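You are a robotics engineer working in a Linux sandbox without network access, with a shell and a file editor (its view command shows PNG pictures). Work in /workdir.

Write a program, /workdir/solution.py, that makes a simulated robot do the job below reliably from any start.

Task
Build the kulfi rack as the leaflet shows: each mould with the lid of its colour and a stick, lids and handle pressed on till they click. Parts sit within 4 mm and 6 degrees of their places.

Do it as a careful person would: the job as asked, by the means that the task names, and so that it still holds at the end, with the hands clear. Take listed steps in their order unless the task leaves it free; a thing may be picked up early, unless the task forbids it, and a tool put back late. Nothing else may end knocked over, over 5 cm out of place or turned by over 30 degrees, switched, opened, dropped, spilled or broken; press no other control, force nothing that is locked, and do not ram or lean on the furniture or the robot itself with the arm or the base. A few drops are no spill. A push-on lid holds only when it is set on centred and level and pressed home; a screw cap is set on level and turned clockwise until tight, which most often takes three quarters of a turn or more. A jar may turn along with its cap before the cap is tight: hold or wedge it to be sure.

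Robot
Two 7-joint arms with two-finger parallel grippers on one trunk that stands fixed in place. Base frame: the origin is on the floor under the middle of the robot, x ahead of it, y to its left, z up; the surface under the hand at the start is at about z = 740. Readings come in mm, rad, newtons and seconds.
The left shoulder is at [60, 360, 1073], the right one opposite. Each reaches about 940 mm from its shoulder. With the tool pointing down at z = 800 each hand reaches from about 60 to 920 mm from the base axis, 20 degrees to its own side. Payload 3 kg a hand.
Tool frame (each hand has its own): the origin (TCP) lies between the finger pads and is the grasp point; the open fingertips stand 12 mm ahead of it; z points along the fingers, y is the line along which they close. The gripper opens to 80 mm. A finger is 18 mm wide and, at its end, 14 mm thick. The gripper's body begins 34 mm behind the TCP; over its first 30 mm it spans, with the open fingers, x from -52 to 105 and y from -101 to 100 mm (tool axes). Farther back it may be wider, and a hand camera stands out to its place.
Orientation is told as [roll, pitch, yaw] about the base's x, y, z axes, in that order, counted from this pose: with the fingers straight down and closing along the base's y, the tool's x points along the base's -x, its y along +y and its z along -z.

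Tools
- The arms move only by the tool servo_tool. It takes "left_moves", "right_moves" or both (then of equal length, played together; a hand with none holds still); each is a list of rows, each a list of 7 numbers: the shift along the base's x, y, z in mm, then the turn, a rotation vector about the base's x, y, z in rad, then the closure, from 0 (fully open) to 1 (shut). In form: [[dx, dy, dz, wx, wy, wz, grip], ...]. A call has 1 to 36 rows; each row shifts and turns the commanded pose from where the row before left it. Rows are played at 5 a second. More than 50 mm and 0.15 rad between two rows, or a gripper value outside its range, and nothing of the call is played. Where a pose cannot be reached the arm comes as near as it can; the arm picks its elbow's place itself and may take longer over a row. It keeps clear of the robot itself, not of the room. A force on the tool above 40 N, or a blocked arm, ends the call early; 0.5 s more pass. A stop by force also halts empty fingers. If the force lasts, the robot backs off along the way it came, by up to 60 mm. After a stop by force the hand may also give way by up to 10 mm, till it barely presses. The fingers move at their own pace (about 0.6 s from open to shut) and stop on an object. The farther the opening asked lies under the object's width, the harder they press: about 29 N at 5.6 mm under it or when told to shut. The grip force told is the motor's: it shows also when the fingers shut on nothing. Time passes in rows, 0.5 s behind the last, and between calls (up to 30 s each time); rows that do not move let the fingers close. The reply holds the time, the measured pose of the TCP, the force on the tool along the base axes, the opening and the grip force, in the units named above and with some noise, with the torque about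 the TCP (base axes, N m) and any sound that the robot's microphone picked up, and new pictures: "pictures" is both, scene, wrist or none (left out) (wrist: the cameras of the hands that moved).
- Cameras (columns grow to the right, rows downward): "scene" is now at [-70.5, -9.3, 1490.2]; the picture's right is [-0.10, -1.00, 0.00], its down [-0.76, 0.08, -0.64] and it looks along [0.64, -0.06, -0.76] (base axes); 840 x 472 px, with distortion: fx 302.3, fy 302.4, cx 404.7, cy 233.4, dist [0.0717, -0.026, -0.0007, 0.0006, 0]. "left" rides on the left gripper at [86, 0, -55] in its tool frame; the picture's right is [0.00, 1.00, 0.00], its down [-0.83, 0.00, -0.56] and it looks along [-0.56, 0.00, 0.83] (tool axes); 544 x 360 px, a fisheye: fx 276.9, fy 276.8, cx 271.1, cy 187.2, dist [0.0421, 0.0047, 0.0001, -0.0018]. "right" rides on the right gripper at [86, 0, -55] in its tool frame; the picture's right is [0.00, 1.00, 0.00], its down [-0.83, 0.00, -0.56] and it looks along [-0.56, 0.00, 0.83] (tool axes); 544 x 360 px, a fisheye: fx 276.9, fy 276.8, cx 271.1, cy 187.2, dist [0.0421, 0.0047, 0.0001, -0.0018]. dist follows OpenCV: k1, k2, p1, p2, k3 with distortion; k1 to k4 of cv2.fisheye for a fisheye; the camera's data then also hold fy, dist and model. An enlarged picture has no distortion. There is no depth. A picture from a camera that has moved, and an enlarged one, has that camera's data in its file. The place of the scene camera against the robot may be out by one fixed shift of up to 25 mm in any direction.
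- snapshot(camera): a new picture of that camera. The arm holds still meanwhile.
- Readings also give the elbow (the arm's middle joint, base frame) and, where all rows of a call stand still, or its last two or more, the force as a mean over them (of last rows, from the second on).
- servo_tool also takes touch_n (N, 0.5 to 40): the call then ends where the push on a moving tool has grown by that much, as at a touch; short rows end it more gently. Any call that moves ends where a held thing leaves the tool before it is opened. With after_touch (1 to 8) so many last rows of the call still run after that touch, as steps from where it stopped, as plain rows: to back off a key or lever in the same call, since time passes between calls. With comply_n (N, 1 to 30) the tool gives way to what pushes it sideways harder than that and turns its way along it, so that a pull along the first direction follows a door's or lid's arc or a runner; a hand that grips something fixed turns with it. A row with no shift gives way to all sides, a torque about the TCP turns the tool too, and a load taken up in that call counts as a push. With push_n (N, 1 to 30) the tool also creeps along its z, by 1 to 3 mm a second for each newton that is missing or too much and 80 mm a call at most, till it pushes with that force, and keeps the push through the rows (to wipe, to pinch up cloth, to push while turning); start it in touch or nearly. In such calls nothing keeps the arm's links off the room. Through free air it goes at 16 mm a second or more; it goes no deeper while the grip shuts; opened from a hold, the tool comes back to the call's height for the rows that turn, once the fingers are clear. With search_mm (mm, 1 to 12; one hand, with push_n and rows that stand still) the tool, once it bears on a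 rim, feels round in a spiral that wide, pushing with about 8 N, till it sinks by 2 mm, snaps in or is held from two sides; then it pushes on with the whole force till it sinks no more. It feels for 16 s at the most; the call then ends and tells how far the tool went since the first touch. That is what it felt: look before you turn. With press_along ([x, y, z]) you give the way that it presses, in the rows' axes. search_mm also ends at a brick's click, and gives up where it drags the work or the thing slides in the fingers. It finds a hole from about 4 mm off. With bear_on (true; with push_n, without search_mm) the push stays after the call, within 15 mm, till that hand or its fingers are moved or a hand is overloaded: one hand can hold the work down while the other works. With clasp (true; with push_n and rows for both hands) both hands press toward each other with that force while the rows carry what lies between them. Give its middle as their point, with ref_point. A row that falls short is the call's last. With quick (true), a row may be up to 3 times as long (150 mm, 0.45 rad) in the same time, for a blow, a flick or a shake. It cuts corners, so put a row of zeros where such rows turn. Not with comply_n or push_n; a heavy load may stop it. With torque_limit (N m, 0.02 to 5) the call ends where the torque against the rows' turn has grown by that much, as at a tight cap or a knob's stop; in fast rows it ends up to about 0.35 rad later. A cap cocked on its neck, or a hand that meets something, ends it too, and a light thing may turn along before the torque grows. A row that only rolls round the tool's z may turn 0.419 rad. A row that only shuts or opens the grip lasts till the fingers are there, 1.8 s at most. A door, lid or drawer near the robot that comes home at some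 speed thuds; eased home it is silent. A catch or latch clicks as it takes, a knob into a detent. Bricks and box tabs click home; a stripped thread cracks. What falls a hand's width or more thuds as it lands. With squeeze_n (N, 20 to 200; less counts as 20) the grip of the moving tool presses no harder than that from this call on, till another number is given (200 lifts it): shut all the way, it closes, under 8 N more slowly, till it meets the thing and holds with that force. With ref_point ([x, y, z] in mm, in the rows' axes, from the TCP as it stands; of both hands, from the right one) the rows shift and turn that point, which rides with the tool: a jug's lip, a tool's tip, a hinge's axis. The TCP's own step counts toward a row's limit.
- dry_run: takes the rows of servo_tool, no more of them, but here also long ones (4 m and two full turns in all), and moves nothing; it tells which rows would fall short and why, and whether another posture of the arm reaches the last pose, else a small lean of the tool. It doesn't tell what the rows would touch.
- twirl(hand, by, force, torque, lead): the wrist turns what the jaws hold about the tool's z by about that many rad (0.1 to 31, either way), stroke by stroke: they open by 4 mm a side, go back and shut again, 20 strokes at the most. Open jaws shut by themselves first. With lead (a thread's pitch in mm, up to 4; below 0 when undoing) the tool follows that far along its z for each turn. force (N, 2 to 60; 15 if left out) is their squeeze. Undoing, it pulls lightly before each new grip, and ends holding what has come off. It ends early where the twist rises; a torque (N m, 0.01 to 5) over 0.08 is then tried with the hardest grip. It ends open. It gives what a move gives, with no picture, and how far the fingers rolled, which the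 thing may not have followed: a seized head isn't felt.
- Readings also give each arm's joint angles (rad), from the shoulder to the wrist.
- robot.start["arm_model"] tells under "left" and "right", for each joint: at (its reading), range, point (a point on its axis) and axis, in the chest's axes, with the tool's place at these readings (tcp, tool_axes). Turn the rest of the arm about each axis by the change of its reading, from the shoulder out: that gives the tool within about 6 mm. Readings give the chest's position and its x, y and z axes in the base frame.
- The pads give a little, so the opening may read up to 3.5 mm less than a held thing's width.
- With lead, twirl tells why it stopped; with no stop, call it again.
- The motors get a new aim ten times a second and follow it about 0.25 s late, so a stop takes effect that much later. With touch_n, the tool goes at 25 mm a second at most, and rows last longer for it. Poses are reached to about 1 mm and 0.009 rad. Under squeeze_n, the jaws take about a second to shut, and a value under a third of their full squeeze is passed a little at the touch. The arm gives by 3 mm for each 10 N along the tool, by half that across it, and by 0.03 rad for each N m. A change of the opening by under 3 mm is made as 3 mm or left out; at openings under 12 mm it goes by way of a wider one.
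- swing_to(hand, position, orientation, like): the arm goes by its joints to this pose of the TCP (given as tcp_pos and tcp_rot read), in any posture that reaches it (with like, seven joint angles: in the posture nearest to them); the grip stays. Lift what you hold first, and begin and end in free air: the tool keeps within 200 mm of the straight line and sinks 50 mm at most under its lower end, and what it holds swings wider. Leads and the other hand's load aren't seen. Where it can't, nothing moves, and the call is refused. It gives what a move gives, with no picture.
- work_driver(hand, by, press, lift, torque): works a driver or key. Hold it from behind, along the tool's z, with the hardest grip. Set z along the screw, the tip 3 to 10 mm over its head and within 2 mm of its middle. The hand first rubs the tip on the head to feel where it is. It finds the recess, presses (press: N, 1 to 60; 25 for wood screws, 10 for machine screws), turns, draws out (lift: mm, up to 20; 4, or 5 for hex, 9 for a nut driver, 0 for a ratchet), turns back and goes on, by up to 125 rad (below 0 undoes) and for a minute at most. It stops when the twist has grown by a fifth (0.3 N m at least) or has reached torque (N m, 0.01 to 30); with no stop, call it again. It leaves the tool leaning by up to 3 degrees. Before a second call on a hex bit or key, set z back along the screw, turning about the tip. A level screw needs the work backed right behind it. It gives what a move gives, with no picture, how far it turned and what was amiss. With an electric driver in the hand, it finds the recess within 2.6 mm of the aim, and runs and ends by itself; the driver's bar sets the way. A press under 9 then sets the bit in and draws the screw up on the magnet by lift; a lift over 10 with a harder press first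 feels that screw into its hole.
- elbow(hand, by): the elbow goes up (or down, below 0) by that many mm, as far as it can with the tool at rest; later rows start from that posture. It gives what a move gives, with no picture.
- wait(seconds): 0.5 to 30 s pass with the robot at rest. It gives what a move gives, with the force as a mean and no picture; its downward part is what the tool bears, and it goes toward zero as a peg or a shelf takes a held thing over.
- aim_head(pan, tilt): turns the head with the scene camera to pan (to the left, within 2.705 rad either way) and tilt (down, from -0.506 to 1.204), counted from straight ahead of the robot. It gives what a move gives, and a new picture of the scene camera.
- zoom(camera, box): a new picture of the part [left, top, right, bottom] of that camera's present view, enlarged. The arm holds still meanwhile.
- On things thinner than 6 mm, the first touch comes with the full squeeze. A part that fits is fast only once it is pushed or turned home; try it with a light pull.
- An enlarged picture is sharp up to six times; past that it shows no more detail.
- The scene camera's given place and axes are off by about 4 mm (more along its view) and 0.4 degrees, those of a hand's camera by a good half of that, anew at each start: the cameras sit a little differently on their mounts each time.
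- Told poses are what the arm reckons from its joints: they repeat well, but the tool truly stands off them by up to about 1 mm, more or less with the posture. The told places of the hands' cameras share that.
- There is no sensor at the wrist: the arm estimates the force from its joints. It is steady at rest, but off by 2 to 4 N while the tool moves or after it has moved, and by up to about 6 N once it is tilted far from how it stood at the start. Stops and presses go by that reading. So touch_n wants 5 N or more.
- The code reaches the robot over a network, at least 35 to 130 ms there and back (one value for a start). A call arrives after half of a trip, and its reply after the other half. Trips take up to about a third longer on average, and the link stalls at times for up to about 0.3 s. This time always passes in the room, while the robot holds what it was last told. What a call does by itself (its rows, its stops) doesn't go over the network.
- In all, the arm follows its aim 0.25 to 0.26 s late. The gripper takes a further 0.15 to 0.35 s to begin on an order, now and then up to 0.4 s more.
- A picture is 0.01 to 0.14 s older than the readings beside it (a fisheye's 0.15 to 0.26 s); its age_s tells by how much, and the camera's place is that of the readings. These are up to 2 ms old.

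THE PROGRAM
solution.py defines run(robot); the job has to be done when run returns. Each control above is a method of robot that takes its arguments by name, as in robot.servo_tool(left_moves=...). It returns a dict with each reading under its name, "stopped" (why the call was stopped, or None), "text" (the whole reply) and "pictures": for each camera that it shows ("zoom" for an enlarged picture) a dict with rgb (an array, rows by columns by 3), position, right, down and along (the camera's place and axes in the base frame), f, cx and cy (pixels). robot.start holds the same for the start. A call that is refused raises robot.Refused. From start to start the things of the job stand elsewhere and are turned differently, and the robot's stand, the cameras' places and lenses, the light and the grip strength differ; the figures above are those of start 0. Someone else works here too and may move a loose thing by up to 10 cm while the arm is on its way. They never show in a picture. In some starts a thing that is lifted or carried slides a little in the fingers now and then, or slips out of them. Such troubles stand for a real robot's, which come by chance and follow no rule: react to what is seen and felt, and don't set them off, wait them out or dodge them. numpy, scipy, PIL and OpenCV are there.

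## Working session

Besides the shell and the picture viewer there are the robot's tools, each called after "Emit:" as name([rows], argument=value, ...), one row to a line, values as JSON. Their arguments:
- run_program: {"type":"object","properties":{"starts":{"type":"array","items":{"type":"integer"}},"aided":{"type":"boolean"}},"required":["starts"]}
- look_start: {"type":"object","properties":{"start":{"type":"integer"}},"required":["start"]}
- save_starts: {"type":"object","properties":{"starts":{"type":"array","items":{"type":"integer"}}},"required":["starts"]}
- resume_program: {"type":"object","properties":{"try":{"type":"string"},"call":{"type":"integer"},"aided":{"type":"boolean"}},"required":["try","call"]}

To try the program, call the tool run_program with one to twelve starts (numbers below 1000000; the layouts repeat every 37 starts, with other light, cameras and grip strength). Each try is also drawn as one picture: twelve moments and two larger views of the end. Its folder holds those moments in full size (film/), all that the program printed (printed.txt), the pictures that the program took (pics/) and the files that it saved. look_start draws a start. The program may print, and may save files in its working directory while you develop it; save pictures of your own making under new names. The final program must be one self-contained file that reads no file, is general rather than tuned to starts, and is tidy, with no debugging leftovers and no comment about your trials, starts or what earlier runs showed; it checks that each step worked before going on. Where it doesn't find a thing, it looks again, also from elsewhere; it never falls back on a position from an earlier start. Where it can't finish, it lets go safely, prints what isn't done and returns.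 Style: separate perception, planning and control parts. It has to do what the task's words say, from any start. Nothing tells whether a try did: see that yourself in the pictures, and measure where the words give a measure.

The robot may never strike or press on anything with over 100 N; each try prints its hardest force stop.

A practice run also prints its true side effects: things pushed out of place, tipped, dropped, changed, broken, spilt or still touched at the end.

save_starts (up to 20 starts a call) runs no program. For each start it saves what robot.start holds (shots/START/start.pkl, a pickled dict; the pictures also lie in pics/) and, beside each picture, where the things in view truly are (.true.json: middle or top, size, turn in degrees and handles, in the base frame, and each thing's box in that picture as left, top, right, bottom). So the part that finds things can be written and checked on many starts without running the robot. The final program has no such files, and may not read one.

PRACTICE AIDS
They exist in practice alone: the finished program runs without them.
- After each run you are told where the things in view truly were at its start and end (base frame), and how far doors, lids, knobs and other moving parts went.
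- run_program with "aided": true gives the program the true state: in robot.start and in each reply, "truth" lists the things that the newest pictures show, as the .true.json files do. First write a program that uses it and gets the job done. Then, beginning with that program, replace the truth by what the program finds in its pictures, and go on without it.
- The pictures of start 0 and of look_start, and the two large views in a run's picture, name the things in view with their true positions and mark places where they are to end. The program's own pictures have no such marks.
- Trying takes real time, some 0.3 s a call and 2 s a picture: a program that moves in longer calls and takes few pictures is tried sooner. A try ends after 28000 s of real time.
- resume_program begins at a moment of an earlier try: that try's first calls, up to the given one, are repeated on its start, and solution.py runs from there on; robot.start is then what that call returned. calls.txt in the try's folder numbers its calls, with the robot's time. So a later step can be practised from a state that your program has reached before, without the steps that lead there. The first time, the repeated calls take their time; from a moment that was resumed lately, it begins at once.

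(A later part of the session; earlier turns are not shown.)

```bash
cd /workdir; sed -n 1,380p src/d_plan.py
```

```text
# ======================================================================================
# Planning: what an arm can reach, and where it may go
# ======================================================================================

SIDES = {"left": 1, "right": -1}
FINGERS_DOWN = np.diag([-1.0, 1, -1, 1])
UPPER_ARM, FOREARM, WRIST_OFFSET, WRIST_TO_TCP = 326.6, 392.8, 88.0, 207.0
FOREARM_KINK = 12 * DEG
HAND_CAMERA = (86, 0, -55)
MEETING = (470, 0, 1150)    # where one hand gives a part to the other
SWEEP = 65      # length of the straight way by which a hand comes to a part and leaves it


def shoulder_of(side):
    return np.array([60.0, 360.0 * SIDES[side], 1073.0])


def nearest_first(point):
    """The sides, beginning with that of the arm that is nearer to a point."""
    return sorted(SIDES, key=lambda side: np.linalg.norm(point - shoulder_of(side)))


def excess(*terms):
    """The sum of the squares of those terms that are above zero."""
    return (np.maximum(terms, 0) ** 2).sum(0)


def posture(side, tools):
    """Rough posture of an arm, elbow up: flange, wrist, elbow and the wrist's three angles."""
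    shoulder, axis, across = shoulder_of(side), tools[..., :3, 2], tools[..., :3, 0]
    flange = tools[..., :3, 3] - WRIST_TO_TCP * axis
    inward = shoulder + 150 * UP - flange
    back = unit(inward - dot(inward, axis)[..., None] * axis)
    wrist = flange + WRIST_OFFSET * back
    span, along = np.linalg.norm(wrist - shoulder, axis=-1, keepdims=True), unit(wrist - shoulder)
    ahead = np.clip((span ** 2 + UPPER_ARM ** 2 - FOREARM ** 2) / (2 * span), -300, UPPER_ARM)
    normal = unit(np.cross(UP, along))
    aside = np.sqrt(UPPER_ARM ** 2 - ahead ** 2)
    elbow = shoulder + ahead * along + aside * np.cross(along, normal)
    line = unit(wrist - elbow)
    forearm = np.cos(FOREARM_KINK) * line + np.sin(FOREARM_KINK) * np.cross(normal, line)
    twist = np.arccos(np.clip(dot(np.cross(axis, back), normal), -1, 1))
    bend = np.arctan2(-dot(forearm, back), dot(forearm, axis))
    roll = np.arctan2(-dot(np.cross(back, across), axis), dot(back, across))
    return flange, wrist, elbow, (twist, bend, wrap(roll + 45 * DEG * SIDES[side]))


def heading(side, tools):
    """The tool's turn about the vertical, counted so that the wrist needs no full turn."""
    offset = tools[..., :3, 3] - shoulder_of(side)
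    near = np.arctan2(offset[..., 1], offset[..., 0]) - 45 * DEG * SIDES[side]
    near += posture(side, tools)[3][2]
    turn = np.arctan2(-tools[..., 1, 0] - tools[..., 0, 1], tools[..., 1, 1] - tools[..., 0, 0])
    return near + wrap(turn - near)


def strain(side, tools):
    """How awkward tool poses are for an arm; infinite where they are out of reach."""
    flange, wrist, _, angles = posture(side, tools)
    twist, bend, roll = np.array(angles) / DEG
    axis, offset = tools[..., :3, 2], wrist - shoulder_of(side)
    span, outward = np.linalg.norm(offset, axis=-1), unit(offset * (1, 1, 0))
    tilt = np.arccos(np.clip(-axis[..., 2], -1, 1)) / DEG
    cost = excess((span - 650) / 22, (320 - dot(offset, outward)) / 30, (twist - 90) / 25,
                  -bend / 10, (abs(roll) - 125) / 20, abs(roll) / 170, tilt / 35,
                  abs(dot(axis, np.cross(UP, outward))) / 0.45, -dot(axis, outward) / 0.4,
                  (100 - SIDES[side] * tools[..., 1, 3]) / 170)
    within = (span > 230) & (span < UPPER_ARM + FOREARM - 1) & (tilt < 95)
    within &= np.linalg.norm(flange - shoulder_of(side) * (1, -1, 1), axis=-1) > 190
    return np.where(within & (twist < 150) & (bend > -25) & (abs(roll) < 158), cost, np.inf)


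def between(side, start, goal, shares):
    """Poses on the way from start to goal: straight, but not too close by the shoulder."""
    ends = []
    for pose in (start, goal):
        turn = heading(side, pose)
        tilt = Rotation.from_matrix((upright(0, 0, 0, -turn) @ pose @ FINGERS_DOWN)[:3, :3])
        ends.append(np.r_[pose[:3, 3] - shoulder_of(side), turn, tilt.as_rotvec()])
    rows = ends[0] + np.asarray(shares)[:, None] * (ends[1] - ends[0])
    least = np.interp(shares, (0, 1), [min(np.hypot(*end[:2]), 380) for end in ends])
    rows[:, :2] *= np.maximum(least / np.hypot(*rows[:, :2].T), 1)[:, None]
    poses = np.tile(np.eye(4), (len(rows), 1, 1))
    turns = Rotation.from_rotvec(rows[:, 3:4] * UP) * Rotation.from_rotvec(rows[:, 4:])
    poses[:, :3, :3], poses[:, :3, 3] = turns.as_matrix(), rows[:, :3] + shoulder_of(side)
    return poses @ FINGERS_DOWN


def in_steps(side, start, goal, length, turn, gently=False):
    """The way from start to goal in steps of at most this length and this turn."""
    fine = np.linspace(0, 1, 41)
    poses = between(side, start, goal, fine)
    lengths = np.linalg.norm(np.diff(poses[:, :3, 3], axis=0), axis=1)
    turns = Rotation.from_matrix(poses[1:, :3, :3] @ poses[:-1, :3, :3].transpose(0, 2, 1))
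    efforts = np.r_[0, np.cumsum(np.maximum(lengths / length, turns.magnitude() / turn))]
    shares = np.linspace(0, 1, int(efforts[-1] * (np.pi / 2 if gently else 1)) + 2)[1:]
    if gently:
        shares = (1 - np.cos(np.pi * shares)) / 2
    return list(between(side, start, goal, np.interp(shares * efforts[-1], efforts, fine)))


def plane_gaps(tool, opening, plane=ON_TABLE):
    """How far the nearest corner of the fingers, and of the rest of the hand, is from a plane."""
    tool = np.linalg.inv(plane) @ tool
    return [(carry(tool, boxes.mean(1))[:, 2]
             - (boxes[:, 1] - boxes[:, 0]) / 2 @ abs(tool[2, :3])).min()
            for boxes in (finger_boxes(opening), HAND_BODY)]


class Obstacles:
    """What a hand has to keep clear of: the wall, and the things as a cloud of small balls."""

    def __init__(self, world, *left_out):
        things, self.wall = world.others(*left_out), world.wall
        self.balls = np.vstack([thing.balls() for thing in things] + [[0, 0, 0, 0]])
        self.tree = cKDTree(self.balls[:, :3])
        self.unsure = any(thing.lost for thing in things)

    def hand_gaps(self, tool, opening, way=None):
        """Least distance of the fingers and of the hand's body, also as they leave by a way."""
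        balls = self.balls[self.tree.query_ball_point(carry(tool, (0, 0, -110)), 260)]
        if way is not None:
            ahead = balls[(balls[:, :3] - tool[:3, 3]) @ way > 20]
            balls = np.vstack([balls] + [ahead - np.r_[gone * way, 0] for gone in (18, 40, SWEEP)])
        local = inside_frame(tool, balls[:, :3])
        close = (abs(local - (28, 0, -140)) < (105, 125, 175)).all(1)
        to_wall = np.minimum(plane_gaps(tool, opening, self.wall), 40)
        return [np.min(box_distance(boxes, local[close]) - balls[close, 3], initial=most)
                for boxes, most in zip((finger_boxes(opening), HAND_BODY), to_wall)]

    def gaps(self, points):
        """How far each point is from the nearest thing or from the wall."""
        return np.minimum(self.tree.query(points)[0], inside_frame(self.wall, points)[..., 2])

    def arm_gap(self, side, tool):
        flange, wrist, elbow, _ = posture(side, tool)
        hinge = 75 * unit(np.cross(tool[:3, 2], wrist - flange))
        spine = np.vstack([flange, wrist + hinge, wrist - hinge, np.linspace(wrist, elbow, 8)])
        return min(self.gaps(spine).min(), spine[:, 2].min() - TABLE) - 56

    def crowding(self, side, tool, opening, way):
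        """How tight it is for a hand that comes and leaves by this way; infinite if too tight."""
        fingers, body = self.hand_gaps(tool, opening, way)
        low, arm = plane_gaps(tool, opening)[1], self.arm_gap(side, tool)
        if fingers < 1 or body < 2.5 or low < 8 or arm < 0:
            return np.inf
        return excess((14 - fingers) / 4.5, (16 - body) / 4.5, (45 - low) / 18, (55 - arm) / 12)

    def let_pass(self, side, tool, opening, load):
        """Whether the hand may travel here. The load is a thing posed in the tool's frame."""
        lowest, headroom = plane_gaps(tool, opening)[0], 95
        if load is not None:
            balls = replace(load, pose=tool @ load.pose).balls()
            lowest, headroom = min(lowest, balls[:, 2].min() - TABLE), 50
            if np.min(self.gaps(balls[:, :3]) - balls[:, 3]) < 16:
                return False
        return (lowest > (150 if self.unsure else headroom)
                and min(self.hand_gaps(tool, opening)) > 14 and self.arm_gap(side, tool) > 17)


def plan_route(side, start, goal, obstacles, opening, load=None):
    """Corner poses of the lowest clear way: straight up, across and straight down."""
    for level in np.arange(min(start[2, 3], goal[2, 3]), 1200, 15):
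        rise, fall = [raised(pose, max(level - pose[2, 3], 0)) for pose in (start, goal)]
        way = [rise, *in_steps(side, rise, fall, 15, 0.12)]
        if all(obstacles.let_pass(side, tool, opening, load) for tool in way):
            break
    return [rise, fall, goal]


def at_most(count, plans):
    return itertools.islice(plans, count)


def by_cost(plan):
    return plan.cost


def best_first(candidates, work_out):
    """Yields plans by rising cost. Each candidate begins with a cost that its plan can't beat."""
    ready = []
    for candidate in sorted(candidates, key=lambda candidate: candidate[0]):
        if candidate[0] == np.inf:
            break
        while ready and ready[0].cost <= candidate[0]:
            yield ready.pop(0)
        plan = work_out(*candidate)
        if plan is not None and plan.cost < np.inf:
            ready = sorted([*ready, plan], key=by_cost)
    yield from ready


@dataclass
class Lookout:
    cost: float
    side: str
    tool: np.ndarray


def plan_lookouts(point, sides, obstacles, blockers, eyes, opening, load):
    """Poses from which a hand's camera sees a point from another side than these eyes did.

    The sides are the arms that may go, each with a cost of its own.
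    """
    def work_out(cost, side, tool):
        sight_line = np.linspace(carry(tool, HAND_CAMERA), point + 25 * UP, 100)
        if any(thing.contains(sight_line).any() for thing in blockers):
            cost += 40
        if obstacles.let_pass(side, tool, opening, load):
            return Lookout(cost + obstacles.crowding(side, tool, opening, UP), side, tool)
        return None

    used = np.array([np.arctan2(eye[1] - point[1], eye[0] - point[0]) for eye in eyes])
    yaws = [yaw for yaw in np.arange(0, 360, 20) * DEG
            if all(abs(wrap(yaw + np.pi - used)) > 50 * DEG)]
    stands = [(back / 25 + (height - 235) / 20,
               upright(*point[:2], TABLE + height, yaw) @ FINGERS_DOWN @ make_pose((back, 0, 0)))
              for yaw, back, height in itertools.product(yaws, (40, 115, 190), (235, 310))]
    return best_first([(cost + sides[side] + strain(side, tool), side, tool)
                       for side in sides for cost, tool in stands], work_out)


# ======================================================================================
# Planning: how a part is taken and set down
# ======================================================================================

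@dataclass(eq=False)
class Grip:
    """A way to hold a part: the tool's pose and the line that the pads press on, in its frame."""
    pose: np.ndarray
    line: np.ndarray
    width: float        # between the closed fingers
    opening: float      # between the fingers as they come and leave
    slants: bool        # whether they may come and leave along their length
    cost: float = 0.0

    def bite(self, pose):
        """How much of the line lies well inside the pads if the tool has this pose."""
        x, _, z = inside_frame(pose, self.line).T
        return np.clip(np.minimum(9 - abs(x), 10 - abs(z - 2)) / 4, 0, 1).sum()


def grips_on(shape, frame, line, width, opening, pitches, rolls=(0,), shallow=0, slants=False):
    """The grips about a frame that leave the hand's body clear of the part itself.

    Slanting fingers stop short of the frame's origin by up to the shallow length.
    """
    line = np.linspace(*line, int(np.linalg.norm(np.subtract(*line))) + 1)
    grips = []
    for pitch, roll in itertools.product(np.radians(pitches), np.radians(rolls)):
        pose = (frame @ make_pose(turn=(roll, 0, 0)) @ make_pose(turn=(0, pitch, 0))
                @ FINGERS_DOWN @ make_pose((0, 0, -shallow * abs(np.sin(pitch)))))
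        gaps = box_distance(HAND_BODY, inside_frame(pose, shape.balls[:, :3])) - shape.balls[:, 3]
        if gaps.min() > 3:
            grips.append(Grip(pose, line, width, opening, slants))
    return grips


def grips_on_axis(shape, height, low, high, width, opening, steepest=91, shallow=0):
    return grips_on(shape, upright(0, 0, height), [(0, 0, low), (0, 0, high)], width, opening,
                    np.arange(-steepest, steepest + 1, 7), shallow=shallow)


def spins(step):
    return np.array([upright(0, 0, 0, turn * DEG) for turn in np.arange(0, 360, step)])


@dataclass(eq=False)
class Kind:
    """How a kind of part is taken and put in."""
    shape: Shape
    grips: list
    spins: np.ndarray       # the turns that leave the part as it is
    rests: list             # the stances in which it may be put aside
    depth: float            # by which it goes into its seat
    hover: float            # height over its seat from which both are looked at
    slack: float = 3.0      # by which it may stand high before it is pressed
    snaps: bool = False


STICK_WIDTH = 4.9
BAR = [(-40, 0, BAR_HEIGHT), (40, 0, BAR_HEIGHT)]
SOCKET = [(PIN_PLACES[1], 0, 1), (PIN_PLACES[1], 0, 21)]

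POSTS = Kind(POST, grips_on_axis(POST, 40, 17, 47, 18, 36), spins(7.5),
             [POST_STANDING, POST_LYING], depth=16, hover=45)
DECKS = Kind(
    DECK,
    [replace(grip, cost=abs(x) / 3) for x in (0, -54, 54)
     for grip in grips_on(DECK, upright(x, 0, 4, np.pi / 2), [(x, 0, 0), (x, 0, 5)], 14.3, 30,
                          np.arange(-35, 36, 3.5), slants=True)],
    spins(180), [DECK_FLAT], depth=18, hover=50)
MOULDS = Kind(MOULD, grips_on_axis(MOULD, 74, 60, 85, 41, 62, shallow=8), spins(7.5),
              [MOULD_STANDING, MOULD_LYING], depth=53, hover=85)
LIDS = Kind(LID, grips_on_axis(LID, 6, 0, 11, 47, 64, steepest=175), spins(7.5),
            [LID_FLAT], depth=8, hover=50, slack=4, snaps=True)
STICKS = Kind(STICK, grips_on_axis(STICK, 117, 0, 125, STICK_WIDTH, 22),
              np.vstack([spins(7.5), spins(7.5) @ make_pose((0, 0, 125), (np.pi, 0, 0))]),
              [STICK_LYING], depth=91, hover=125, slack=8)
HANDLES = Kind(
    HANDLE,
    grips_on(HANDLE, upright(0, 0, BAR_HEIGHT), BAR, 15.3, 36, (-14, -7, 0, 7, 14), (-24, 24))
    + grips_on(HANDLE, upright(0, 0, BAR_HEIGHT), BAR, 15.3, 30, (-14, 0, 14),
               (-90, -82, -68, -54, -40, 40, 54, 68, 82, 90))
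    + [grip for turn in (-np.pi / 2, np.pi / 2)
       for grip in grips_on(HANDLE, upright(PIN_PLACES[1], 0, 12, turn), SOCKET, 17.6, 34,
                            (-105, -90, -75, 75, 90, 105))],
    spins(180), [HANDLE_STANDING, HANDLE_LYING], depth=14, hover=45, slack=7, snaps=True)
KINDS = {kind.shape: kind for kind in (POSTS, DECKS, MOULDS, LIDS, STICKS, HANDLES)}


@dataclass
class Reach:
    """A tool pose at a part, the way by which the open hand leaves, and the part's spin."""
    cost: float
    tool: np.ndarray
    way: np.ndarray
    spin: np.ndarray


def way_in(thing, reach):
    """The pose from which a hand closes in on a part, and the one from which it looks first."""
    level = reach.tool[2, 3]
    clear = max(thing.points[:, 2].max() - level, 0) + 22 if reach.way is UP else SWEEP
    entry = shifted(reach.tool, clear * reach.way)
    return entry, raised(entry, max(level + 45 + 0.45 * span_of(thing) - entry[2, 3], 0))


def spun_tools(side, kind, pose, tool_in_part):
    """The tool's poses for all spins of a part at this pose, and their strain, also lifted."""
    tools = pose @ kind.spins @ tool_in_part
    costs = np.maximum(strain(side, tools), strain(side, raised(tools, 90)))
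    if kind.shape.round:
        costs[abs(tools[:, 2, 1]) > 0.08] = np.inf
    sight = unit(tools[:, :3, :3] @ HAND_CAMERA + 40 * UP)
    return costs + excess((0.5 - sight[:, 2]) / 0.17), tools


def reach_for(side, grip, obstacles, cost, tool, spin):
    """The reach at this tool pose, by the less crowded of the ways that are open to it."""
    along = -tool[:3, 2]
    ways = [along] if abs(tool[2, 1]) > 0.45 else [UP, along][:1 + grip.slants]
    costs = [cost + obstacles.crowding(side, tool, grip.opening, way) + 3 * (way is not UP)
             for way in ways]
    return Reach(min(costs), tool, ways[np.argmin(costs)], spin)


def plan_picks(side, kind, grip, pose, obstacles):
    """The reaches that take a part with this grip, the fingers clear of what it rests on."""
    def work_out(cost, tool, spin):
        rise = unit(UP - tool[2, 1] * tool[:3, 1])
        lack = (0.5 if grip.width < 20 else 1.5) - plane_gaps(tool, grip.opening)[0]
        for height in max(lack, 0) / max(rise[2], 0.3) + np.arange(0, 9, 2):
            lifted = shifted(tool, height * rise)
            if obstacles.hand_gaps(lifted, grip.opening)[0] > 2:
                break
        bite = grip.bite(np.linalg.inv(pose @ spin) @ lifted)
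        if bite < 0.6:
            return None
        return reach_for(side, grip, obstacles, cost + excess((7 - bite) / 1.7), lifted, spin)

    return best_first(zip(*spun_tools(side, kind, pose, grip.pose), kind.spins), work_out)


def plan_placings(side, kind, grip, hold, start, goal, obstacles):
    """The reaches that bring a part, held so, to its goal from this pose of the tool."""
    def work_out(cost, tool, spin):
        on_the_way = between(side, raised(start, 80), raised(tool, 60), (0.25, 0.5, 0.75))
        cost += min(strain(side, on_the_way).max(), 60) / 3
        return reach_for(side, grip, obstacles, cost, tool, spin)

    costs, tools = spun_tools(side, kind, goal, np.linalg.inv(hold))
    costs += abs(heading(side, tools) - heading(side, start))
    return best_first(zip(costs, tools, kind.spins), work_out)


@dataclass
class Transfer:
    """A way to take a thing, and to bring it to a goal: its seat, or a place to put it aside."""
    cost: float
```

```bash
cd /workdir; sed -n 380,700p src/d_plan.py
```

```text
    cost: float
    thing: Thing
    side: str
    grip: Grip
    pick: Reach
    goal: np.ndarray = None
    place: Reach = None
    aside: bool = False

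    @property
    def hold(self):
        return np.linalg.inv(self.pick.tool) @ self.thing.pose @ self.pick.spin


class Pickup:
    """Plans what can be done with a thing where it is. Grips that failed before cost more."""

    def __init__(self, thing, obstacles, failures):
        self.thing, self.kind = thing, KINDS[thing.shape]
        self.obstacles, self.failures = obstacles, failures
        self.taking = functools.cache(self._taking)
        self.options = [(grip.cost + self.least_strain(side, grip, thing.pose), side, grip)
                        for side in SIDES for grip in self.kind.grips]

    def least_strain(self, side, grip, pose):
        return spun_tools(side, self.kind, pose, grip.pose)[0].min()

    def _taking(self, side, grip):
        pick = next(plan_picks(side, self.kind, grip, self.thing.pose, self.obstacles), None)
        more = grip.cost + 8 * self.failures[self.thing, side, grip]
        return pick and Transfer(pick.cost + more, self.thing, side, grip, pick)

    def takings(self):
        """The ways to take the thing, with no goal yet, the best first."""
        return best_first(self.options, lambda _, side, grip: self.taking(side, grip))

    def transfers(self, goal, onward=0.0):
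        """The transfers to a goal, the best first. A mere rest has the cost of going onward."""
        def work_out(_, side, grip):
            plan = self.taking(side, grip)
            place = plan and next(plan_placings(side, self.kind, grip, plan.hold, plan.pick.tool,
                                                goal, self.obstacles), None)
            return place and replace(plan, cost=onward + plan.cost + place.cost, goal=goal,
                                     place=place, aside=onward > 0)

        return best_first([(onward + cost + self.least_strain(side, grip, goal), side, grip)
                           for cost, side, grip in self.options if cost < np.inf], work_out)

    def detours(self, world, goal):
        """The transfers to rests from which the goal can be reached, the best first."""
        rests = []
        for pose in rest_poses(world, self.thing, goal, self.obstacles) * any(self.takings()):
            onward = Pickup(replace(self.thing, pose=pose), self.obstacles, Counter())
            rests += [(plan.cost + 15, pose) for plan in at_most(1, onward.transfers(goal))]
        rests.sort(key=lambda rest: rest[0])
        return heapq.merge(*[self.transfers(pose, cost) for cost, pose in rests[:24]], key=by_cost)


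def is_free(thing, obstacles):
    """Whether a hand has room enough to take a thing."""
    return any(plan.cost < 35 for plan in at_most(1, Pickup(thing, obstacles, Counter()).takings()))


def free_places(world, thing, turned, goal, obstacles):
    """A few poses, turned as given, in which a thing has room on the table near its goal."""
    steps = np.arange(-450, 451, 18)
    places = spread(goal[0, 3] + steps, goal[1, 3] + steps, [0])
    places = places[world.overhang(places) < 0]
    outline = carry(turned, thing.shape.balls[:, :3])
    points = places[:, None] + outline[::max(1, len(outline) // 40)]
    room = obstacles.gaps(points).min(1)
    merit = np.minimum(room, 90) - 0.1 * np.linalg.norm((places - goal[:3, 3])[:, :2], axis=1)
    merit[(room < 16) | (world.overhang(points).max(1) > 15)] = -np.inf
    for _ in range(4):
        best = merit.argmax()
        if merit[best] > -np.inf:
            yield shifted(turned, places[best])
        merit[np.linalg.norm(places - places[best], axis=1) < 110] = -np.inf


def rest_poses(world, thing, goal, obstacles):
    """Poses in which a thing can be put aside on the table."""
    return [pose for stance in KINDS[thing.shape].rests
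            for yaw in yaw_of(goal) + np.arange(0, stance.turn or 0.1, 30 * DEG)
            for pose in free_places(world, thing, upright(0, 0, 0, yaw) @ stance.rest, goal,
                                    obstacles)]


def plan_handovers(giver, taker, hold):
    """Poses of both tools in which an overturned lid passes from one hand to the other.

    Each comes with the taker's grip. The fingers of the two hands close across each other.
    """
    tips = np.array([make_pose(MEETING, (SIDES[giver] * tip * DEG, 0, 0))
                     for tip in range(70, 111, 10)])
    lids = (tips[:, None] @ spins(15)).reshape(-1, 4, 4)
    gives, closing = lids @ np.linalg.inv(hold), np.arctan2(hold[1, 1], hold[1, 0])
    options = []
    for grip, turn in itertools.product(LIDS.grips, (0, np.pi)):
        if grip.pose[2, 2] < -np.cos(20 * DEG):
            takes = lids @ upright(0, 0, 0, closing + turn) @ grip.pose
            costs = strain(giver, gives) + strain(taker, takes)
            options += zip(costs, gives, takes, itertools.repeat(grip))
    options.sort(key=lambda option: option[0])
    return [option[1:] for option in options if option[0] < np.inf]


# ======================================================================================
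# Planning: raking a part out of a tight place, with a stick
# ======================================================================================

CELL = 2.5          # of the maps of the table
RUN_UP = 12         # how far from a part the rake comes down
RAKE_HOVER = 120    # the height from which it comes down
RAKE_LEANS = [make_pose(turn=lean * DEG * np.array([np.cos(a), np.sin(a), 0]))
              for lean in (0, 15, 28, 40) for a in np.arange(0, 360 if lean else 1, 45) * DEG]


def can_be_raked(thing):
    return thing.shape.round and bool(thing.points[:, 2].max() < TABLE + 65)


def discs_of(thing):
    """A round part as seen from above: the centres and the radii of a row of discs."""
    wall = thing.shape.solids[0].wall
    radius, length = wall[:, 1].max(), wall[-1, 0]
    if abs(thing.pose[2, 2]) > 0.7:
        return thing.middle[None], np.array([radius])
    levels = np.linspace(0.7 * radius, length - 0.7 * radius, 11)
    return carry(thing.pose, spread([0], [0], levels)), np.interp(levels, *wall.T)


class Floor:
    """Maps of the table round a part.

    They tell how far it is to what stops the part (clearance), to what stops a hand that takes it
    (room), and to a place with room all round (distance).
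    """

    def __init__(self, world, thing):
        steps = CELL * np.arange(-160, 161)
        self.corner = thing.middle[:2] + steps[0]
        places = spread(steps, steps, [0]).reshape(len(steps), -1, 3) + thing.middle * (1, 1, 0)
        others, balls = world.others(thing), thing.balls()
        self.level = max((balls[:, 2] - balls[:, 3]).min(), TABLE)
        to_wall, overhang = inside_frame(world.wall, places)[..., 2], world.overhang(places)
        taken = (to_wall < 0) | (overhang > 60)
        for other, level in itertools.product(others, np.linspace(self.level + 2.5,
                                                                  balls[:, 2].max(), 3)):
            taken |= other.contains(places + level * UP)
        self.clearance = CELL * (ndimage.distance_transform_edt(~taken) - 0.5
                                 - (ndimage.distance_transform_edt(taken) - 1) * taken)

        points = np.vstack([other.points for other in others])
        tall = points[abs(points[:, 2] - thing.middle[2] - 90) < 60, :2]
        self.room = np.minimum(cKDTree(tall).query(places[..., :2])[0], to_wall)
        room = np.min([self.room, 175 - overhang, self.clearance + 75], axis=0)
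        span = np.min([np.linalg.norm((places - shoulder_of(side))[..., :2], axis=-1)
                       for side in SIDES], axis=0)
        self.distance = 4 * np.maximum(125 - room, 0) + 2 * np.maximum(span - 680, 0)
        toll = 10 * CELL * (self.clearance < discs_of(thing)[1].min() - 3)
        lengths = CELL * np.hypot(*np.mgrid[-1:2, -1:2])
        for _ in steps[::2]:
            nearby = ndimage.grey_erosion(self.distance, structure=-lengths)
            self.distance = np.minimum(self.distance, nearby + toll)

    def read(self, chart, points):
        cells = np.moveaxis(points[..., :2] - self.corner, -1, 0) / CELL
        return ndimage.map_coordinates(chart, cells, order=1, mode="nearest")

    def tightness(self, thing):
        """Roughly how much room a hand lacks that takes the part from above."""
        kind = KINDS[thing.shape]
        frames = thing.pose @ kind.spins @ make_pose(kind.grips[0].pose[:3, 3] * UP)
        frames = frames[abs(frames[:, 2, 1]) < 0.08][::1 + 3 * (abs(thing.pose[2, 2]) > 0.7)]
        across = frames[:, None, :3, 1] * np.linspace(-1, 1, 9)[:, None]
        body = self.read(self.room, frames[:, None, :3, 3] + 85 * across) - 30
        fingers = self.read(self.clearance,
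                            frames[:, None, :3, 3] + (kind.grips[0].opening / 2 + 7) * across) - 7
        return max(-np.minimum(body, fingers).min(1).max(), 0)

    def way_to_go(self, thing):
        distance = self.read(self.distance, discs_of(thing)[0]).mean()
        return min(distance, 8 * self.tightness(thing)) + 0.2 * distance


@dataclass
class Stroke:
    """A push on a part: where the rake meets it, which way and how far, and the part after it.

    The rake's pose is that of its tip, set down before the run-up.
    """
    cost: float
    contact: np.ndarray
    way: np.ndarray
    length: float
    after: Thing
    rake: np.ndarray = None

    def tool(self, hold):
        """The tool's pose before the run-up, if the rake has this pose in it."""
        tip = hold if hold[2, 2] < 0 else hold @ make_pose((0, 0, 125), (np.pi, 0, 0))
        return self.rake @ np.linalg.inv(tip)

    @property
    def shift(self):
        return ((self.contact - self.rake[:3, 3]) @ self.way + self.length) * self.way


def pushes_on(thing):
    """Points at which to push a round part, each with the inward normal there."""
    centres, radii = discs_of(thing)
    if len(centres) == 1:
        return [(centres[0] - radii[0] * way, way) for way in spins(15)[:, :3, 0]]
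    ends = carry(thing.pose, spread([0], [0], thing.shape.solids[0].wall[[0, -1], 0]))
    along = unit((ends[1] - ends[0]) * (1, 1, 0))
    return [(ends[0], along), (ends[1], -along)] * (thing.shape is not STICK) + [
        (centres[n] - radii[n] * way, way)
        for n in (1, 5, 9) for way in (np.cross(UP, along), np.cross(along, UP))]


def follow_push(floor, thing, contact, normal, skew):
    """Yields ever longer strokes that push a part so. It swings about the rake and along walls."""
    centres, radii = discs_of(thing)
    way = carry(upright(0, 0, 0, skew), normal)
    lever = (contact - centres.mean(0)) * (1, 1, 0)
    inertia = lever @ lever + centres[:, :2].var(0).sum() + radii.mean() ** 2 / 2
    least = np.minimum(radii - 2, floor.read(floor.clearance, centres) - 0.5)
    least[least < radii - 7] = -np.inf
    turn = 0.0
    for length in range(5, 91, 5):
        turn += 5 * np.cross(carry(upright(0, 0, 0, turn), lever), way)[2] / inertia
        for turn in turn + np.array([0, 1, -1, 2, -2, 3.5, -3.5, 5, -5]) * DEG:
            motion = upright(*(contact + length * way), turn) @ make_pose(-contact)
            if all(floor.read(floor.clearance, carry(motion, centres)) > least):
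                break
        else:
            return
        if (abs(skew - turn) > 35 * DEG
                or floor.read(floor.clearance, contact[None] + (length - 2.5) * way) < 2):
            return
        yield Stroke(25 + 0.15 * length + 25 * abs(skew) + 15 * abs(turn), contact, way, length,
                     replace(thing, pose=motion @ thing.pose))


class Raking:
    """Plans how a part is pushed to where it can be taken.

    The rake is a stick, and the hold is its pose in the tool of the arm on this side.
    """

    def __init__(self, world, thing, rake, side, hold):
        self.thing, self.side, self.hold = thing, side, hold
        self.floor, self.obstacles = Floor(world, thing), Obstacles(world, thing, rake)

    def rake_poses(self, stroke):
        """Yields the stroke with poses of the rake that keep it and the hand clear, best first."""
        def work_out(cost, rake):
            posed = replace(stroke, rake=rake)
            for share in (0, 0.5, 1):
                tool = shifted(posed.tool(self.hold), share * posed.shift)
                cost += self.obstacles.crowding(self.side, tool, STICK_WIDTH, UP) / 3
                if cost == np.inf:
                    return None
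            return replace(posed, cost=stroke.cost + cost)

        height, candidates = stroke.contact[2] - self.floor.level, []
        run = np.arange(0, stroke.length + RUN_UP, 4)[:, None] * stroke.way
        rise = spread([0], [0], range(0, 160, 8))
        for lean in RAKE_LEANS:
            slope = lean[:3, 2] / lean[2, 2]
            run_up = RUN_UP + height * abs(slope @ stroke.way)
            rake = shifted(lean, stroke.contact - height * slope - run_up * stroke.way)
            shaft = carry(rake, spread([0], [0], range(16, 110, 6)))[:, None]
            if (self.floor.read(self.floor.clearance, rake[:3, 3] + run).min() > 2 and
                    self.obstacles.gaps(shaft + np.vstack([run, rise, rise + run[-1]])).min() > 6):
                tools = replace(stroke, rake=rake @ spins(15)).tool(self.hold)
                strains = [strain(self.side, shifted(tools, shift))
                           for shift in (0 * UP, RAKE_HOVER * UP, run[-1])]
                candidates += zip(np.max(strains, axis=0) + (lean_of(lean) / 0.25) ** 2,
                                  rake @ spins(15))
        return best_first(candidates, work_out)

    def strokes_on(self, thing):
        for (contact, normal), skew in itertools.product(pushes_on(thing), (-18, 0, 18)):
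            yield from list(follow_push(self.floor, thing, contact, normal, skew * DEG))[::-3]

    def series(self):
        """Yields series of strokes after which the part can be taken, the likeliest first."""
        queue, seen, order = [], set(), itertools.count()

        def enter(strokes):
            cost = sum(map(by_cost, strokes)) + 1.5 * self.floor.way_to_go(strokes[-1].after)
            heapq.heappush(queue, (cost, next(order), strokes))

        for stroke in self.strokes_on(self.thing):
            enter([stroke])
        while queue and len(seen) < 100:
            *before, last = heapq.heappop(queue)[2]
            place = tuple(np.round(discs_of(last.after)[0][[0, -1], :2].ravel() / 12))
            if place in seen:
                continue
            if last.rake is None:
                for stroke in at_most(1, self.rake_poses(last)):
                    enter([*before, stroke])
                continue
            seen.add(place)
            if self.floor.tightness(last.after) < 6 and is_free(last.after, self.obstacles):
                yield [*before, last]
            for stroke in self.strokes_on(last.after):
                enter([*before, last, stroke])
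```

```bash
cd /workdir; cat src/e_control.py src/f_watch.py
```

```text
# ======================================================================================
# Control
# ======================================================================================

ROWS_PER_CALL = 36
FULL_OPENING = 80.0
EASY_JOINTS = [0.0, -0.2, 0.0, 2.3, 0.0, 1.0, 0.0]


class Setback(Exception):
    """Something did not go as planned; the step can be tried again."""


class Slip(Setback):
    """The held part has left the fingers."""


def call(robot, control, **arguments):
    try:
        return getattr(robot, control)(**arguments)
    except robot.Refused as why:
        raise Setback(f"{control} was refused: {why}") from why


def row_between(start, goal, closure):
    turn = Rotation.from_matrix(goal[:3, :3] @ start[:3, :3].T).as_rotvec()
    return [float(value) for value in (*(goal[:3, 3] - start[:3, 3]), *turn, closure)]


def zoom_box(view, points, margin, square):
    """The part of the view's picture that lies round these points."""
    size = np.array(view.rgb.shape[1::-1])
    pixels = np.clip(view.project(points), 0, size)
    pad = margin * view.scale(points)[:, None]
    low, high = (pixels - pad).min(0), (pixels + pad).max(0)
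    half = np.clip((high - low).max() if square else high - low, 90, size) / 2
    centre = np.clip((low + high) / 2, half, size - half)
    return [int(round(value)) for value in (*(centre - half), *(centre + half))]


class Head:
    """The scene camera. The shift mends its told place."""

    def __init__(self, robot):
        self.robot, self.shift = robot, np.zeros(3)
        self.picture = robot.start["pictures"]["scene"]

    def view(self, picture):
        view = View(picture)
        view.pose = shifted(view.told, self.shift)
        return view

    def turn(self, by):
        pan, tilt = self.robot.start["head pan, tilt"]
        self.picture = call(self.robot, "aim_head", pan=pan + by, tilt=tilt)["pictures"]["scene"]
        return self.view(self.picture)

    def look(self, points):
        box = zoom_box(self.view(self.picture), points, 0, square=False)
        return self.view(call(self.robot, "zoom", camera="scene", box=box)["pictures"]["zoom"])


class Arm:
    """One arm with its gripper and its camera.

    The aim is the commanded pose. The hold is the pose of the held part in the tool's frame; the
    first hold is what it was as the part was taken. Among the parts, the hand has a way out: a
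    direction, and a pose up to which to follow it.
    """

    def __init__(self, robot, side):
        self.robot, self.side = robot, side
        self.part = self.grip = self.hold = self.first_hold = self.way_out = None
        self.read(robot.start)
        self.aim, self.opening, self.snapped = self.pose, FULL_OPENING, False
        self.picture = robot.start["pictures"][side]
        self.mount = np.linalg.inv(self.pose) @ View(self.picture).told
        self.correction = np.eye(4)

    @property
    def load(self):
        return self.part and replace(self.part, pose=self.hold)

    @property
    def carried(self):
        return self.part and replace(self.part, pose=self.pose @ self.hold)

    @property
    def twisted(self):
        return abs(self.joints[2]) > 75 * DEG or abs(self.joints[4]) > 120 * DEG

    def read(self, reply):
        turn = Rotation.from_euler("xyz", reply[self.side + "_tcp_rot"]).as_rotvec()
        self.pose = make_pose(reply[self.side + "_tcp_pos"], turn) @ FINGERS_DOWN
        self.gap = reply[self.side + "_finger_gap"]
        self.joints = reply[self.side + "_joint angles"]

    def rows(self, poses):
        closure = 1 - self.opening / FULL_OPENING
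        rows = [row_between(a, b, closure) for a, b in zip([self.aim, *poses], poses)]
        return {self.side + "_moves": rows}

    def legs(self, corners, length, turn, gently=False):
        return [pose for start, goal in zip([self.aim, *corners], corners)
                for pose in in_steps(self.side, start, goal, length, turn, gently)]

    def play(self, poses, **options):
        """Commands these poses one after the other; tells why it stopped early, if it did."""
        for first in range(0, len(poses), ROWS_PER_CALL):
            chunk = poses[first:first + ROWS_PER_CALL]
            reply = call(self.robot, "servo_tool", **self.rows(chunk), **options)
            self.read(reply)
            stopped = reply["stopped"]
            self.aim = self.pose if stopped or "push_n" in options else chunk[-1]
            self.snapped |= any(line.startswith("heard") and "snap" in line
                                for line in reply["text"].splitlines())
            self.check_grip(stopped or "")
            if stopped:
                return stopped
        return None

    def check_grip(self, stopped):
        if self.part and (self.gap < 0.8 * self.grip.width - 1 or "left the tool" in stopped):
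            self.part.lost_at = self.carried.middle
            name, self.part, self.opening = self.part.name, None, self.grip.opening
            raise Slip(f"the {name} slipped out of the fingers")

    def move(self, *corners, step):
        """Moves through free air; gives how far the arm then is from its aim."""
        stopped = self.play(self.legs(corners, step, step / 320, gently=True) + [corners[-1]])
        if stopped:
            raise Setback(f"the {self.side} arm was stopped: {stopped}")
        miss = np.linalg.norm(self.pose[:3, 3] - self.aim[:3, 3])
        self.aim, = between(self.side, self.aim, self.pose, [1.0 if miss > 1.5 else 0.3])
        return miss

    def go_to(self, goal, within=1.0):
        """Moves straight to a pose and corrects what is left, sideways above all."""
        for _ in range(3):
            self.move(goal, step=20)
            miss = self.pose[:3, 3] - goal[:3, 3]
            if np.linalg.norm(miss * (1, 1, 0.4)) < within:
                return
        if np.linalg.norm(miss) > 3:
            raise Setback(f"the {self.side} arm falls short of its goal")

    def ahead_of(self, pose, way=UP):
        """How far the tool stands from a pose, counted along a way."""
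        return (self.pose[:3, 3] - pose[:3, 3]) @ way

    def close_in(self, goal, touch, step, way=UP):
        """Goes against a way till it is level with the goal or bears with that force."""
        length = (self.aim[:3, 3] - goal[:3, 3]) @ way
        depths = np.linspace(0, length, int(max(length, 0) / step) + 2)[1:]
        return self.play([shifted(self.aim, -depth * way) for depth in depths], touch_n=touch)

    def feel_for_table(self, goal):
        """Goes down to a little under the goal or till it touches, and rises just clear."""
        self.close_in(raised(goal, -4), touch=6, step=1)
        self.move(raised(self.pose, 0.7), step=5)

    def feel_for_hole(self, push):
        """Feels round in a spiral till the held part sinks."""
        self.play([self.aim] * 3, push_n=push, search_mm=4, press_along=[0, 0, -1])

    def withdraw(self):
        """Leaves by the way out."""
        if self.way_out:
            way, end = self.way_out
            self.move(shifted(self.aim, max(-self.ahead_of(end, way), 0) * way), step=13)
            self.way_out = None

    def set_fingers(self, opening):
        self.opening = opening
        self.play([self.aim] * 3)

    def grasp(self, thing, grip, spin):
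        """Shuts the fingers on a thing, which draws it to the middle between them."""
        self.set_fingers(0)
        if abs(self.gap - grip.width) > min(4, grip.width / 2):
            gap = self.gap
            self.set_fingers(grip.opening)
            raise Setback(f"the fingers closed to {gap:.0f} mm, not on the {thing.name}")
        self.part, self.grip, self.hold = thing, grip, np.linalg.inv(self.pose) @ thing.pose
        self.hold[1, 3] -= min(carry(self.hold @ spin, grip.line), key=np.linalg.norm)[1]
        self.first_hold, thing.carrier = self.hold, None

    def let_go(self, pose):
        """Opens the fingers; the part is expected to come to rest at this pose."""
        self.part.pose, self.part = pose, None
        self.set_fingers(self.grip.opening)

    def swing(self, position):
        """Swings to a place, fingers down, and into an easy posture."""
        self.read(call(self.robot, "swing_to", hand=self.side, position=position,
                       orientation=[0, 0, 0], like=EASY_JOINTS))
        self.aim = self.pose

    def reaches(self, corners):
        """Whether the arm can follow a way, as far as a dry run tells."""
        length = 80
        while len(poses := self.legs(corners, length, length / 250)) > ROWS_PER_CALL:
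            length *= 1.2
        return "short" not in call(self.robot, "dry_run", **self.rows(poses))["text"]

    def view(self, picture):
        return View(picture, self.correction, [Fingers(self.pose, self.gap)])

    def outlook(self):
        """The camera as it stands now, with no new picture."""
        view = self.view(self.picture)
        view.pose = self.pose @ self.mount @ self.correction
        return view

    def look(self, points=None, margin=8):
        """An enlarged picture of these points, or the whole picture."""
        if points is None:
            return self.view(call(self.robot, "snapshot", camera=self.side)["pictures"][self.side])
        box = zoom_box(self.outlook(), points, margin, square=True)
        return self.view(call(self.robot, "zoom", camera=self.side, box=box)["pictures"]["zoom"])


def parking(side):
    return make_pose((360, 460 * SIDES[side], 1400)) @ FINGERS_DOWN


class Crew:
    """Both arms. One works at a time, while the other waits out of its way."""

    def __init__(self, robot, world):
        self.world = world
        self.arms = {side: Arm(robot, side) for side in SIDES}
        self.arm = self.arms["left"]

    @property
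    def other(self):
        return next(arm for arm in self.arms.values() if arm is not self.arm)

    def obstacles(self, thing=None):
        return Obstacles(self.world, thing, self.arm.part)

    def route(self, start, goal, load=None, thing=None):
        """The corners of a clear way for the working arm, with a thing as its load or without."""
        return plan_route(self.arm.side, start, goal, self.obstacles(thing),
                          max(self.arm.opening, self.arm.gap), load or self.arm.load)

    def travel(self, goal):
        """Takes the working hand to a pose; with no load, it arrives in an easy posture."""
        arm = self.arm
        arm.withdraw()
        miss = arm.move(*self.route(arm.aim, goal), step=28 if arm.part else 42)
        if arm.twisted and not arm.part:
            self.untwist()
            miss = arm.move(*self.route(arm.aim, goal), step=42)
        if miss > 8:
            raise Setback(f"the {arm.side} arm falls short of its goal")

    def can_travel(self, goal, *beyond):
        return self.arm.reaches([*self.route(self.arm.aim, goal), *beyond])

    def rise(self):
        """Lifts the working hand above all things."""
        self.arm.withdraw()
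        self.arm.move(raised(self.arm.aim, max(1130 - self.arm.aim[2, 3], 0)), step=42)

    def untwist(self):
        """Swings the working arm into an easy posture, in the free air before the robot."""
        arm, place = self.arm, [450, 220 * SIDES[self.arm.side], 1140]
        self.rise()
        arm.move(shifted(arm.aim, place - arm.aim[:3, 3]), step=42)
        with contextlib.suppress(Setback):
            arm.swing(place)

    def park(self):
        """Takes the working arm out of the way."""
        arm, goal = self.arm, parking(self.arm.side)
        if np.linalg.norm(arm.pose[:3, 3] - goal[:3, 3]) > 20:
            arm.withdraw()
            if arm.twisted or not self.can_travel(goal):
                self.untwist()
            self.travel(goal)

    def clear_view(self):
        """Parks both arms, high over things that are not known yet."""
        for arm in self.arms.values():
            self.arm = arm
            self.rise()
            self.park()

    def take(self, side):
        """Makes the arm of this side the working one."""
        if side != self.arm.side:
            self.park()
            self.arm = self.arms[side]
        if self.arm.twisted and not self.arm.part:
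            self.untwist()
        return self.arm


# ======================================================================================
# Keeping track of the things
# ======================================================================================

SURE = 0.52         # the least quality of a fit that ends a first search
FOUND = 0.35        # the least quality that counts as seeing a thing where it should be
LIKELY = 0.2        # the least quality that is worth a closer look
SWEEPS = 4          # how often, in all, the whole table may be gone over with a hand's camera


class Observer:
    """Keeps the world up to date by taking the cameras to the things."""

    def __init__(self, robot, crew):
        self.robot, self.crew, self.world = robot, crew, crew.world
        self.head = Head(robot)
        self.searches, self.sweeps = Counter(), 0

    def blockers(self, thing):
        """What may hide some of this thing."""
        arm = self.crew.arm
        standing = self.world.blockers(thing, arm.part, *self.world.riders(thing))
        return standing + [arm.carried] * (arm.part not in (None, thing))

    # ------------------------------------------------------------ the first overview

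    def survey(self):
        self.crew.clear_view()
        if not any(self.sketch(self.head.turn(by)) for by in (0, 0.35, -0.35)):
            raise Setback("the deck, the base or the leaflet is not to be seen")
        self.world.mark_out()
        deck, = self.world.all_of(DECK)
        for side in nearest_first(deck.middle)[::-1]:
            self.calibrate(side, deck)
        self.review([thing for thing in self.world.things if thing.is_loose and thing is not deck])

    def sketch(self, whole):
        """Fills the world from the scene camera; tells whether it shows the main things."""
        world, deck = self.world, Thing("deck", DECK, ON_TABLE)
        world.things.clear()
        fits = find(whole, deck, STANCES[DECK][0], (550, 50), 600, height=25)
        if not fits:
            return False
        deck.pose = facing_away(fits[0].pose)
        views = self.table_views(deck.pose)
        fit = measure(views[1:2], deck, ray_freedom(deck, views[1]))
        error = TABLE + DECK_STAND[2] - fit.pose[2, 3]
        self.head.shift += error * UP
        whole, *views = [self.head.view(view.picture) for view in (whole, *views)]
        tray = upright(*fit.pose[:2, 3], TABLE, yaw_of(fit.pose))
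        world.add("tray", TRAY, tray)
        world.add("deck", DECK, tray @ make_pose(DECK_STAND))
        world.add("handle", HANDLE, tray @ make_pose(HANDLE_STAND))

        base = world.add("base", BASE, tray @ make_pose((0, 160, 0)))
        self.discover(base, views[1:2], 200)
        base.pose = facing_away(base.pose)
        leaflet = world.add("leaflet", LEAFLET, base.pose @ make_pose((-50, 130, 0)))
        self.discover(leaflet, [whole], 220)
        world.add("prop", LEAFLET_PROP, leaflet.pose)
        world.wall = find_wall(views[2], leaflet.pose)

        holder = world.add("holder", HOLDER, base.pose)
        for name, shape, stands in (("post", POST, POST_STANDS), ("stick", STICK, STICK_STANDS)):
            for stand in stands:
                world.add(name, shape, holder.pose @ make_pose(stand), carrier=holder)
        self.discover(holder, views, 560)
        for (name, shape), colour in itertools.product((("mould", MOULD), ("lid", LID)),
                                                       MOULD_PLACES):
            self.discover(world.add(f"{colour} {name}", shape, base.pose, colour), views, 600)
        return fit.quality > FOUND and not base.lost and not leaflet.lost

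    def table_views(self, tray):
        """Enlarged pictures of the table left of, behind and right of the tray."""
        return [self.head.look(carry(tray, spread(along, (-130, 480), (-10, 120))))
                for along in ((-520, -40), (-260, 260), (40, 520))]

    def discover(self, thing, views, radius):
        """Looks for a thing, standing as it does at the start, within a radius of its pose."""
        whole, others = self.world.assembly(thing), self.blockers(thing)
        fits = best_of(fit for view in views for fit in find(
            view, whole, STANCES[thing.shape][0], thing.pose[:3, 3], radius, others))
        if fits and fits[0].quality > LIKELY:
            self.world.move(thing, fits[0].pose)
        else:
            thing.lost_at = thing.middle

    def calibrate(self, side, deck):
        """Looks at the deck from several sides, to learn how a hand's camera sits.

        This also tells how far off the scene camera has seen everything.
        """
        arm, eyes, sightings = self.crew.take(side), [], []
        while len(sightings) < 4 and self.look_out(deck.middle, eyes, side):
            view = arm.look(deck.points, 20)
            eyes.append(view.eye)
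            guess = replace(deck, pose=sightings[-1][1]) if sightings else deck
            reach = 8 if sightings else 28
            freedom = Freedom(guess.pose, (reach, reach, 6 * bool(sightings), 0, 0, 0.02),
                              (40, 40, 8, 0.01, 0.02, 0.1))
            fit = measure([view], guess, freedom, self.blockers(deck))
            if fit.quality > 0.5:
                sightings.append((view, fit.pose))
        if len(sightings) > 1:
            arm.correction, pose = calibrate(sightings, deck.pose[2, 3])
            shift = pose[:3, 3] - deck.pose[:3, 3]
            self.head.shift += shift
            self.world.shift(shift)
            deck.pose = pose

    # ------------------------------------------------------------ looking closely

    def look_out(self, point, eyes=(), side=None):
        """Takes a hand to where its camera sees a point, from another side than these eyes."""
        arm = self.crew.arm
        if side or arm.part:
            sides = {side or arm.side: 0}
        else:
            sides = {other: 5 * (other != arm.side) for other in SIDES}
        blockers = [thing for thing in self.world.blockers(arm.part)
                    if np.linalg.norm(thing.middle - point) > 15]
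        lookouts = plan_lookouts(point, sides, self.crew.obstacles(), blockers, eyes, FULL_OPENING,
                                 arm.load)
        for lookout in itertools.islice(lookouts, 12):
            arm = self.crew.take(lookout.side)
            if self.crew.can_travel(lookout.tool):
                arm.withdraw()
                arm.opening = arm.opening if arm.part else FULL_OPENING
                self.crew.travel(lookout.tool)
                return True
        return False

    def in_sight(self, thing):
        view = self.crew.arm.outlook()
        return (np.linalg.norm(thing.middle - view.eye) < 380
                and view.shows(view.project(thing.points), 12).all()
                and hidden_share(view, thing, self.blockers(thing)) < 0.15)

    def sight(self, thing, reach, view=None, focus=None):
        """Measures a thing that should be within reach of its pose, or notes that it is missing."""
        whole = self.world.assembly(thing)
        view = view or self.crew.arm.look(whole.points, reach + 2)
        fit = measure([view], whole, standing_freedom(whole, reach, focus), self.blockers(thing))
        if fit.quality < FOUND:
            thing.miss()
            raise Setback(f"the {thing.name} is not where it was")
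        self.world.move(thing, fit.pose)

    def review(self, things):
        """Measures these things one by one, always the nearest next."""
        things = [thing for thing in things if not thing.lost]
        while things:
            tool = self.crew.arm.pose[:3, 3]
            things.sort(key=lambda it: (not self.in_sight(it), np.linalg.norm(it.middle - tool)))
            thing = things.pop(0)
            if self.in_sight(thing) or self.look_out(thing.middle):
                with contextlib.suppress(Setback):
                    self.sight(thing, 13)

    def measure_ahead(self, bearer, spot):
        """Measures a bearer that will hardly show past the part that it is to bear."""
        if self.look_out(spot, side=self.crew.arm.side):
            self.sight(bearer, 6)

    def measure_hold(self, views):
        """Measures how the held part sits between the fingers."""
        arm, others = self.crew.arm, self.blockers(self.crew.arm.part)
        fit, wider = [measure(views, replace(arm.part, pose=arm.pose @ hold),
                              held_freedom(arm.pose, slide), others, tries=5)
                      for hold, slide in ((arm.hold, 1), (arm.first_hold, 3))]
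        if wider.support > 1.45 * fit.support:
            fit = wider
        if fit.quality < FOUND:
            raise Setback(f"the {arm.part.name} does not show between the fingers")
        arm.hold = np.linalg.inv(arm.pose) @ fit.pose

    def look_at_hold(self):
        """Measures the hold by as much of the held part as the camera shows."""
        arm = self.crew.arm
        points, view = arm.carried.points, arm.outlook()
        near = np.linalg.norm(points - arm.pose[:3, 3], axis=1) < 50
        self.measure_hold([arm.look(points[near | view.shows(view.project(points), 20)])])

    def line_up(self, bearers, spots):
        """Measures the held part and the things that are to bear it in the same pictures."""
        arm, views = self.crew.arm, []
        for bearer, spot in zip(bearers, spots):
            held, below = arm.carried.points, bearer.points
            views.append(arm.look(np.vstack([
                held[np.linalg.norm((held - spot)[:, :2], axis=1) < 60],
                below[np.linalg.norm(below - spot, axis=1) < 45]])))
        self.measure_hold(views)
        for bearer, spot, view in zip(bearers, spots, views):
            if view.shows(view.project(spot)):
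                self.sight(bearer, 8, view, spot)

    def check_rack(self):
        """Makes sure that the rack has not been moved, by the part of it that shows best."""
        view, parts = self.crew.arm.outlook(), self.world.riders(*self.world.all_of(BASE))
        hidden = [hidden_share(view, part, self.blockers(part)) for part in parts]
        if min(hidden) < 0.3:
            self.sight(parts[np.argmin(hidden)], 8)

    def sees_in_place(self, thing):
        """Whether the hand's camera shows a thing at its pose."""
        view = self.crew.arm.look(thing.points)
        fit = measure([view], thing, seated_freedom(thing), self.blockers(thing))
        return fit.quality > FOUND and thing.is_at(fit.pose)

    # ------------------------------------------------------------ searching

    def find_missing(self):
        """Searches for the missing things, and then checks what they may have knocked against."""
        while missing := [thing for thing in self.world.things
                          if thing.lost_at is not None and self.searches[thing] < 2]:
            thing = min(missing, key=lambda it: it.carrier is not None)
            self.searches[thing] += 1
            places, last_try = [thing.middle, thing.lost_at], self.searches[thing] == 2
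            if self.locate(thing, FOUND if last_try or thing.shape is HOLDER else SURE):
                del self.searches[thing]
                if np.linalg.norm(thing.middle - places[0]) > 10:
                    self.review(self.world.loose_near([*places, thing.middle], thing,
                                                      self.crew.arm.part))
            elif last_try:
                for rider in self.world.riders(thing):
                    rider.carrier = None

    def locate(self, thing, enough):
        """Searches for a thing till two views from different sides agree on it well enough."""
        call(self.robot, "wait", seconds=2)
        whole = self.world.assembly(thing)
        for view, centre, radius in self.search_views(thing.lost_at):
            others = self.blockers(thing)
            for fit in guess(view, whole, STANCES[thing.shape], centre, radius, others)[:2]:
                if fit.quality > LIKELY:
                    fit = self.inspect(thing, fit)
                if fit.quality > enough and not is_taken(replace(thing, pose=fit.pose), others):
                    if not thing.is_at(fit.pose):
                        thing.carrier = None
                    self.world.move(thing, fit.pose)
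                    return True
        return False

    def search_views(self, place):
        """Yields views with the circle to search in each: at the place first, then everywhere."""
        eyes, place = [], np.r_[place[:2], TABLE + 20]
        while len(eyes) < 3 and self.look_out(place, eyes):
            view = self.crew.arm.look()
            eyes.append(view.eye)
            yield view, place, 150 + 40 * len(eyes)
        if not self.crew.arm.part:
            self.crew.park()
            for view in self.table_views(self.world.all_of(TRAY)[0].pose):
                yield view, place, 700
        if self.sweeps < SWEEPS:
            self.sweeps += 1
            for centre in filter(self.look_out, self.world.grid(place, 170)):
                yield self.crew.arm.look(), centre, 190

    def inspect(self, thing, fit):
        """Checks a guess by close views from two sides; a thin stick, from three."""
        whole = replace(self.world.assembly(thing), pose=fit.pose)
        views, others = [], self.blockers(thing)
        while (len(views) < 2 + (thing.shape is STICK)
               and self.look_out(whole.middle, [view.eye for view in views])):
            views.append(self.crew.arm.look(whole.points, 25))
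            if len(views) == 1:
                fit = measure(views, whole, standing_freedom(whole, 16), others)
                whole = replace(whole, pose=fit.pose)
                if vetted(fit, views, whole, others).quality < LIKELY:
                    return Fit(fit.pose)
        return confirm(views, whole, others) if views else Fit(fit.pose)
```

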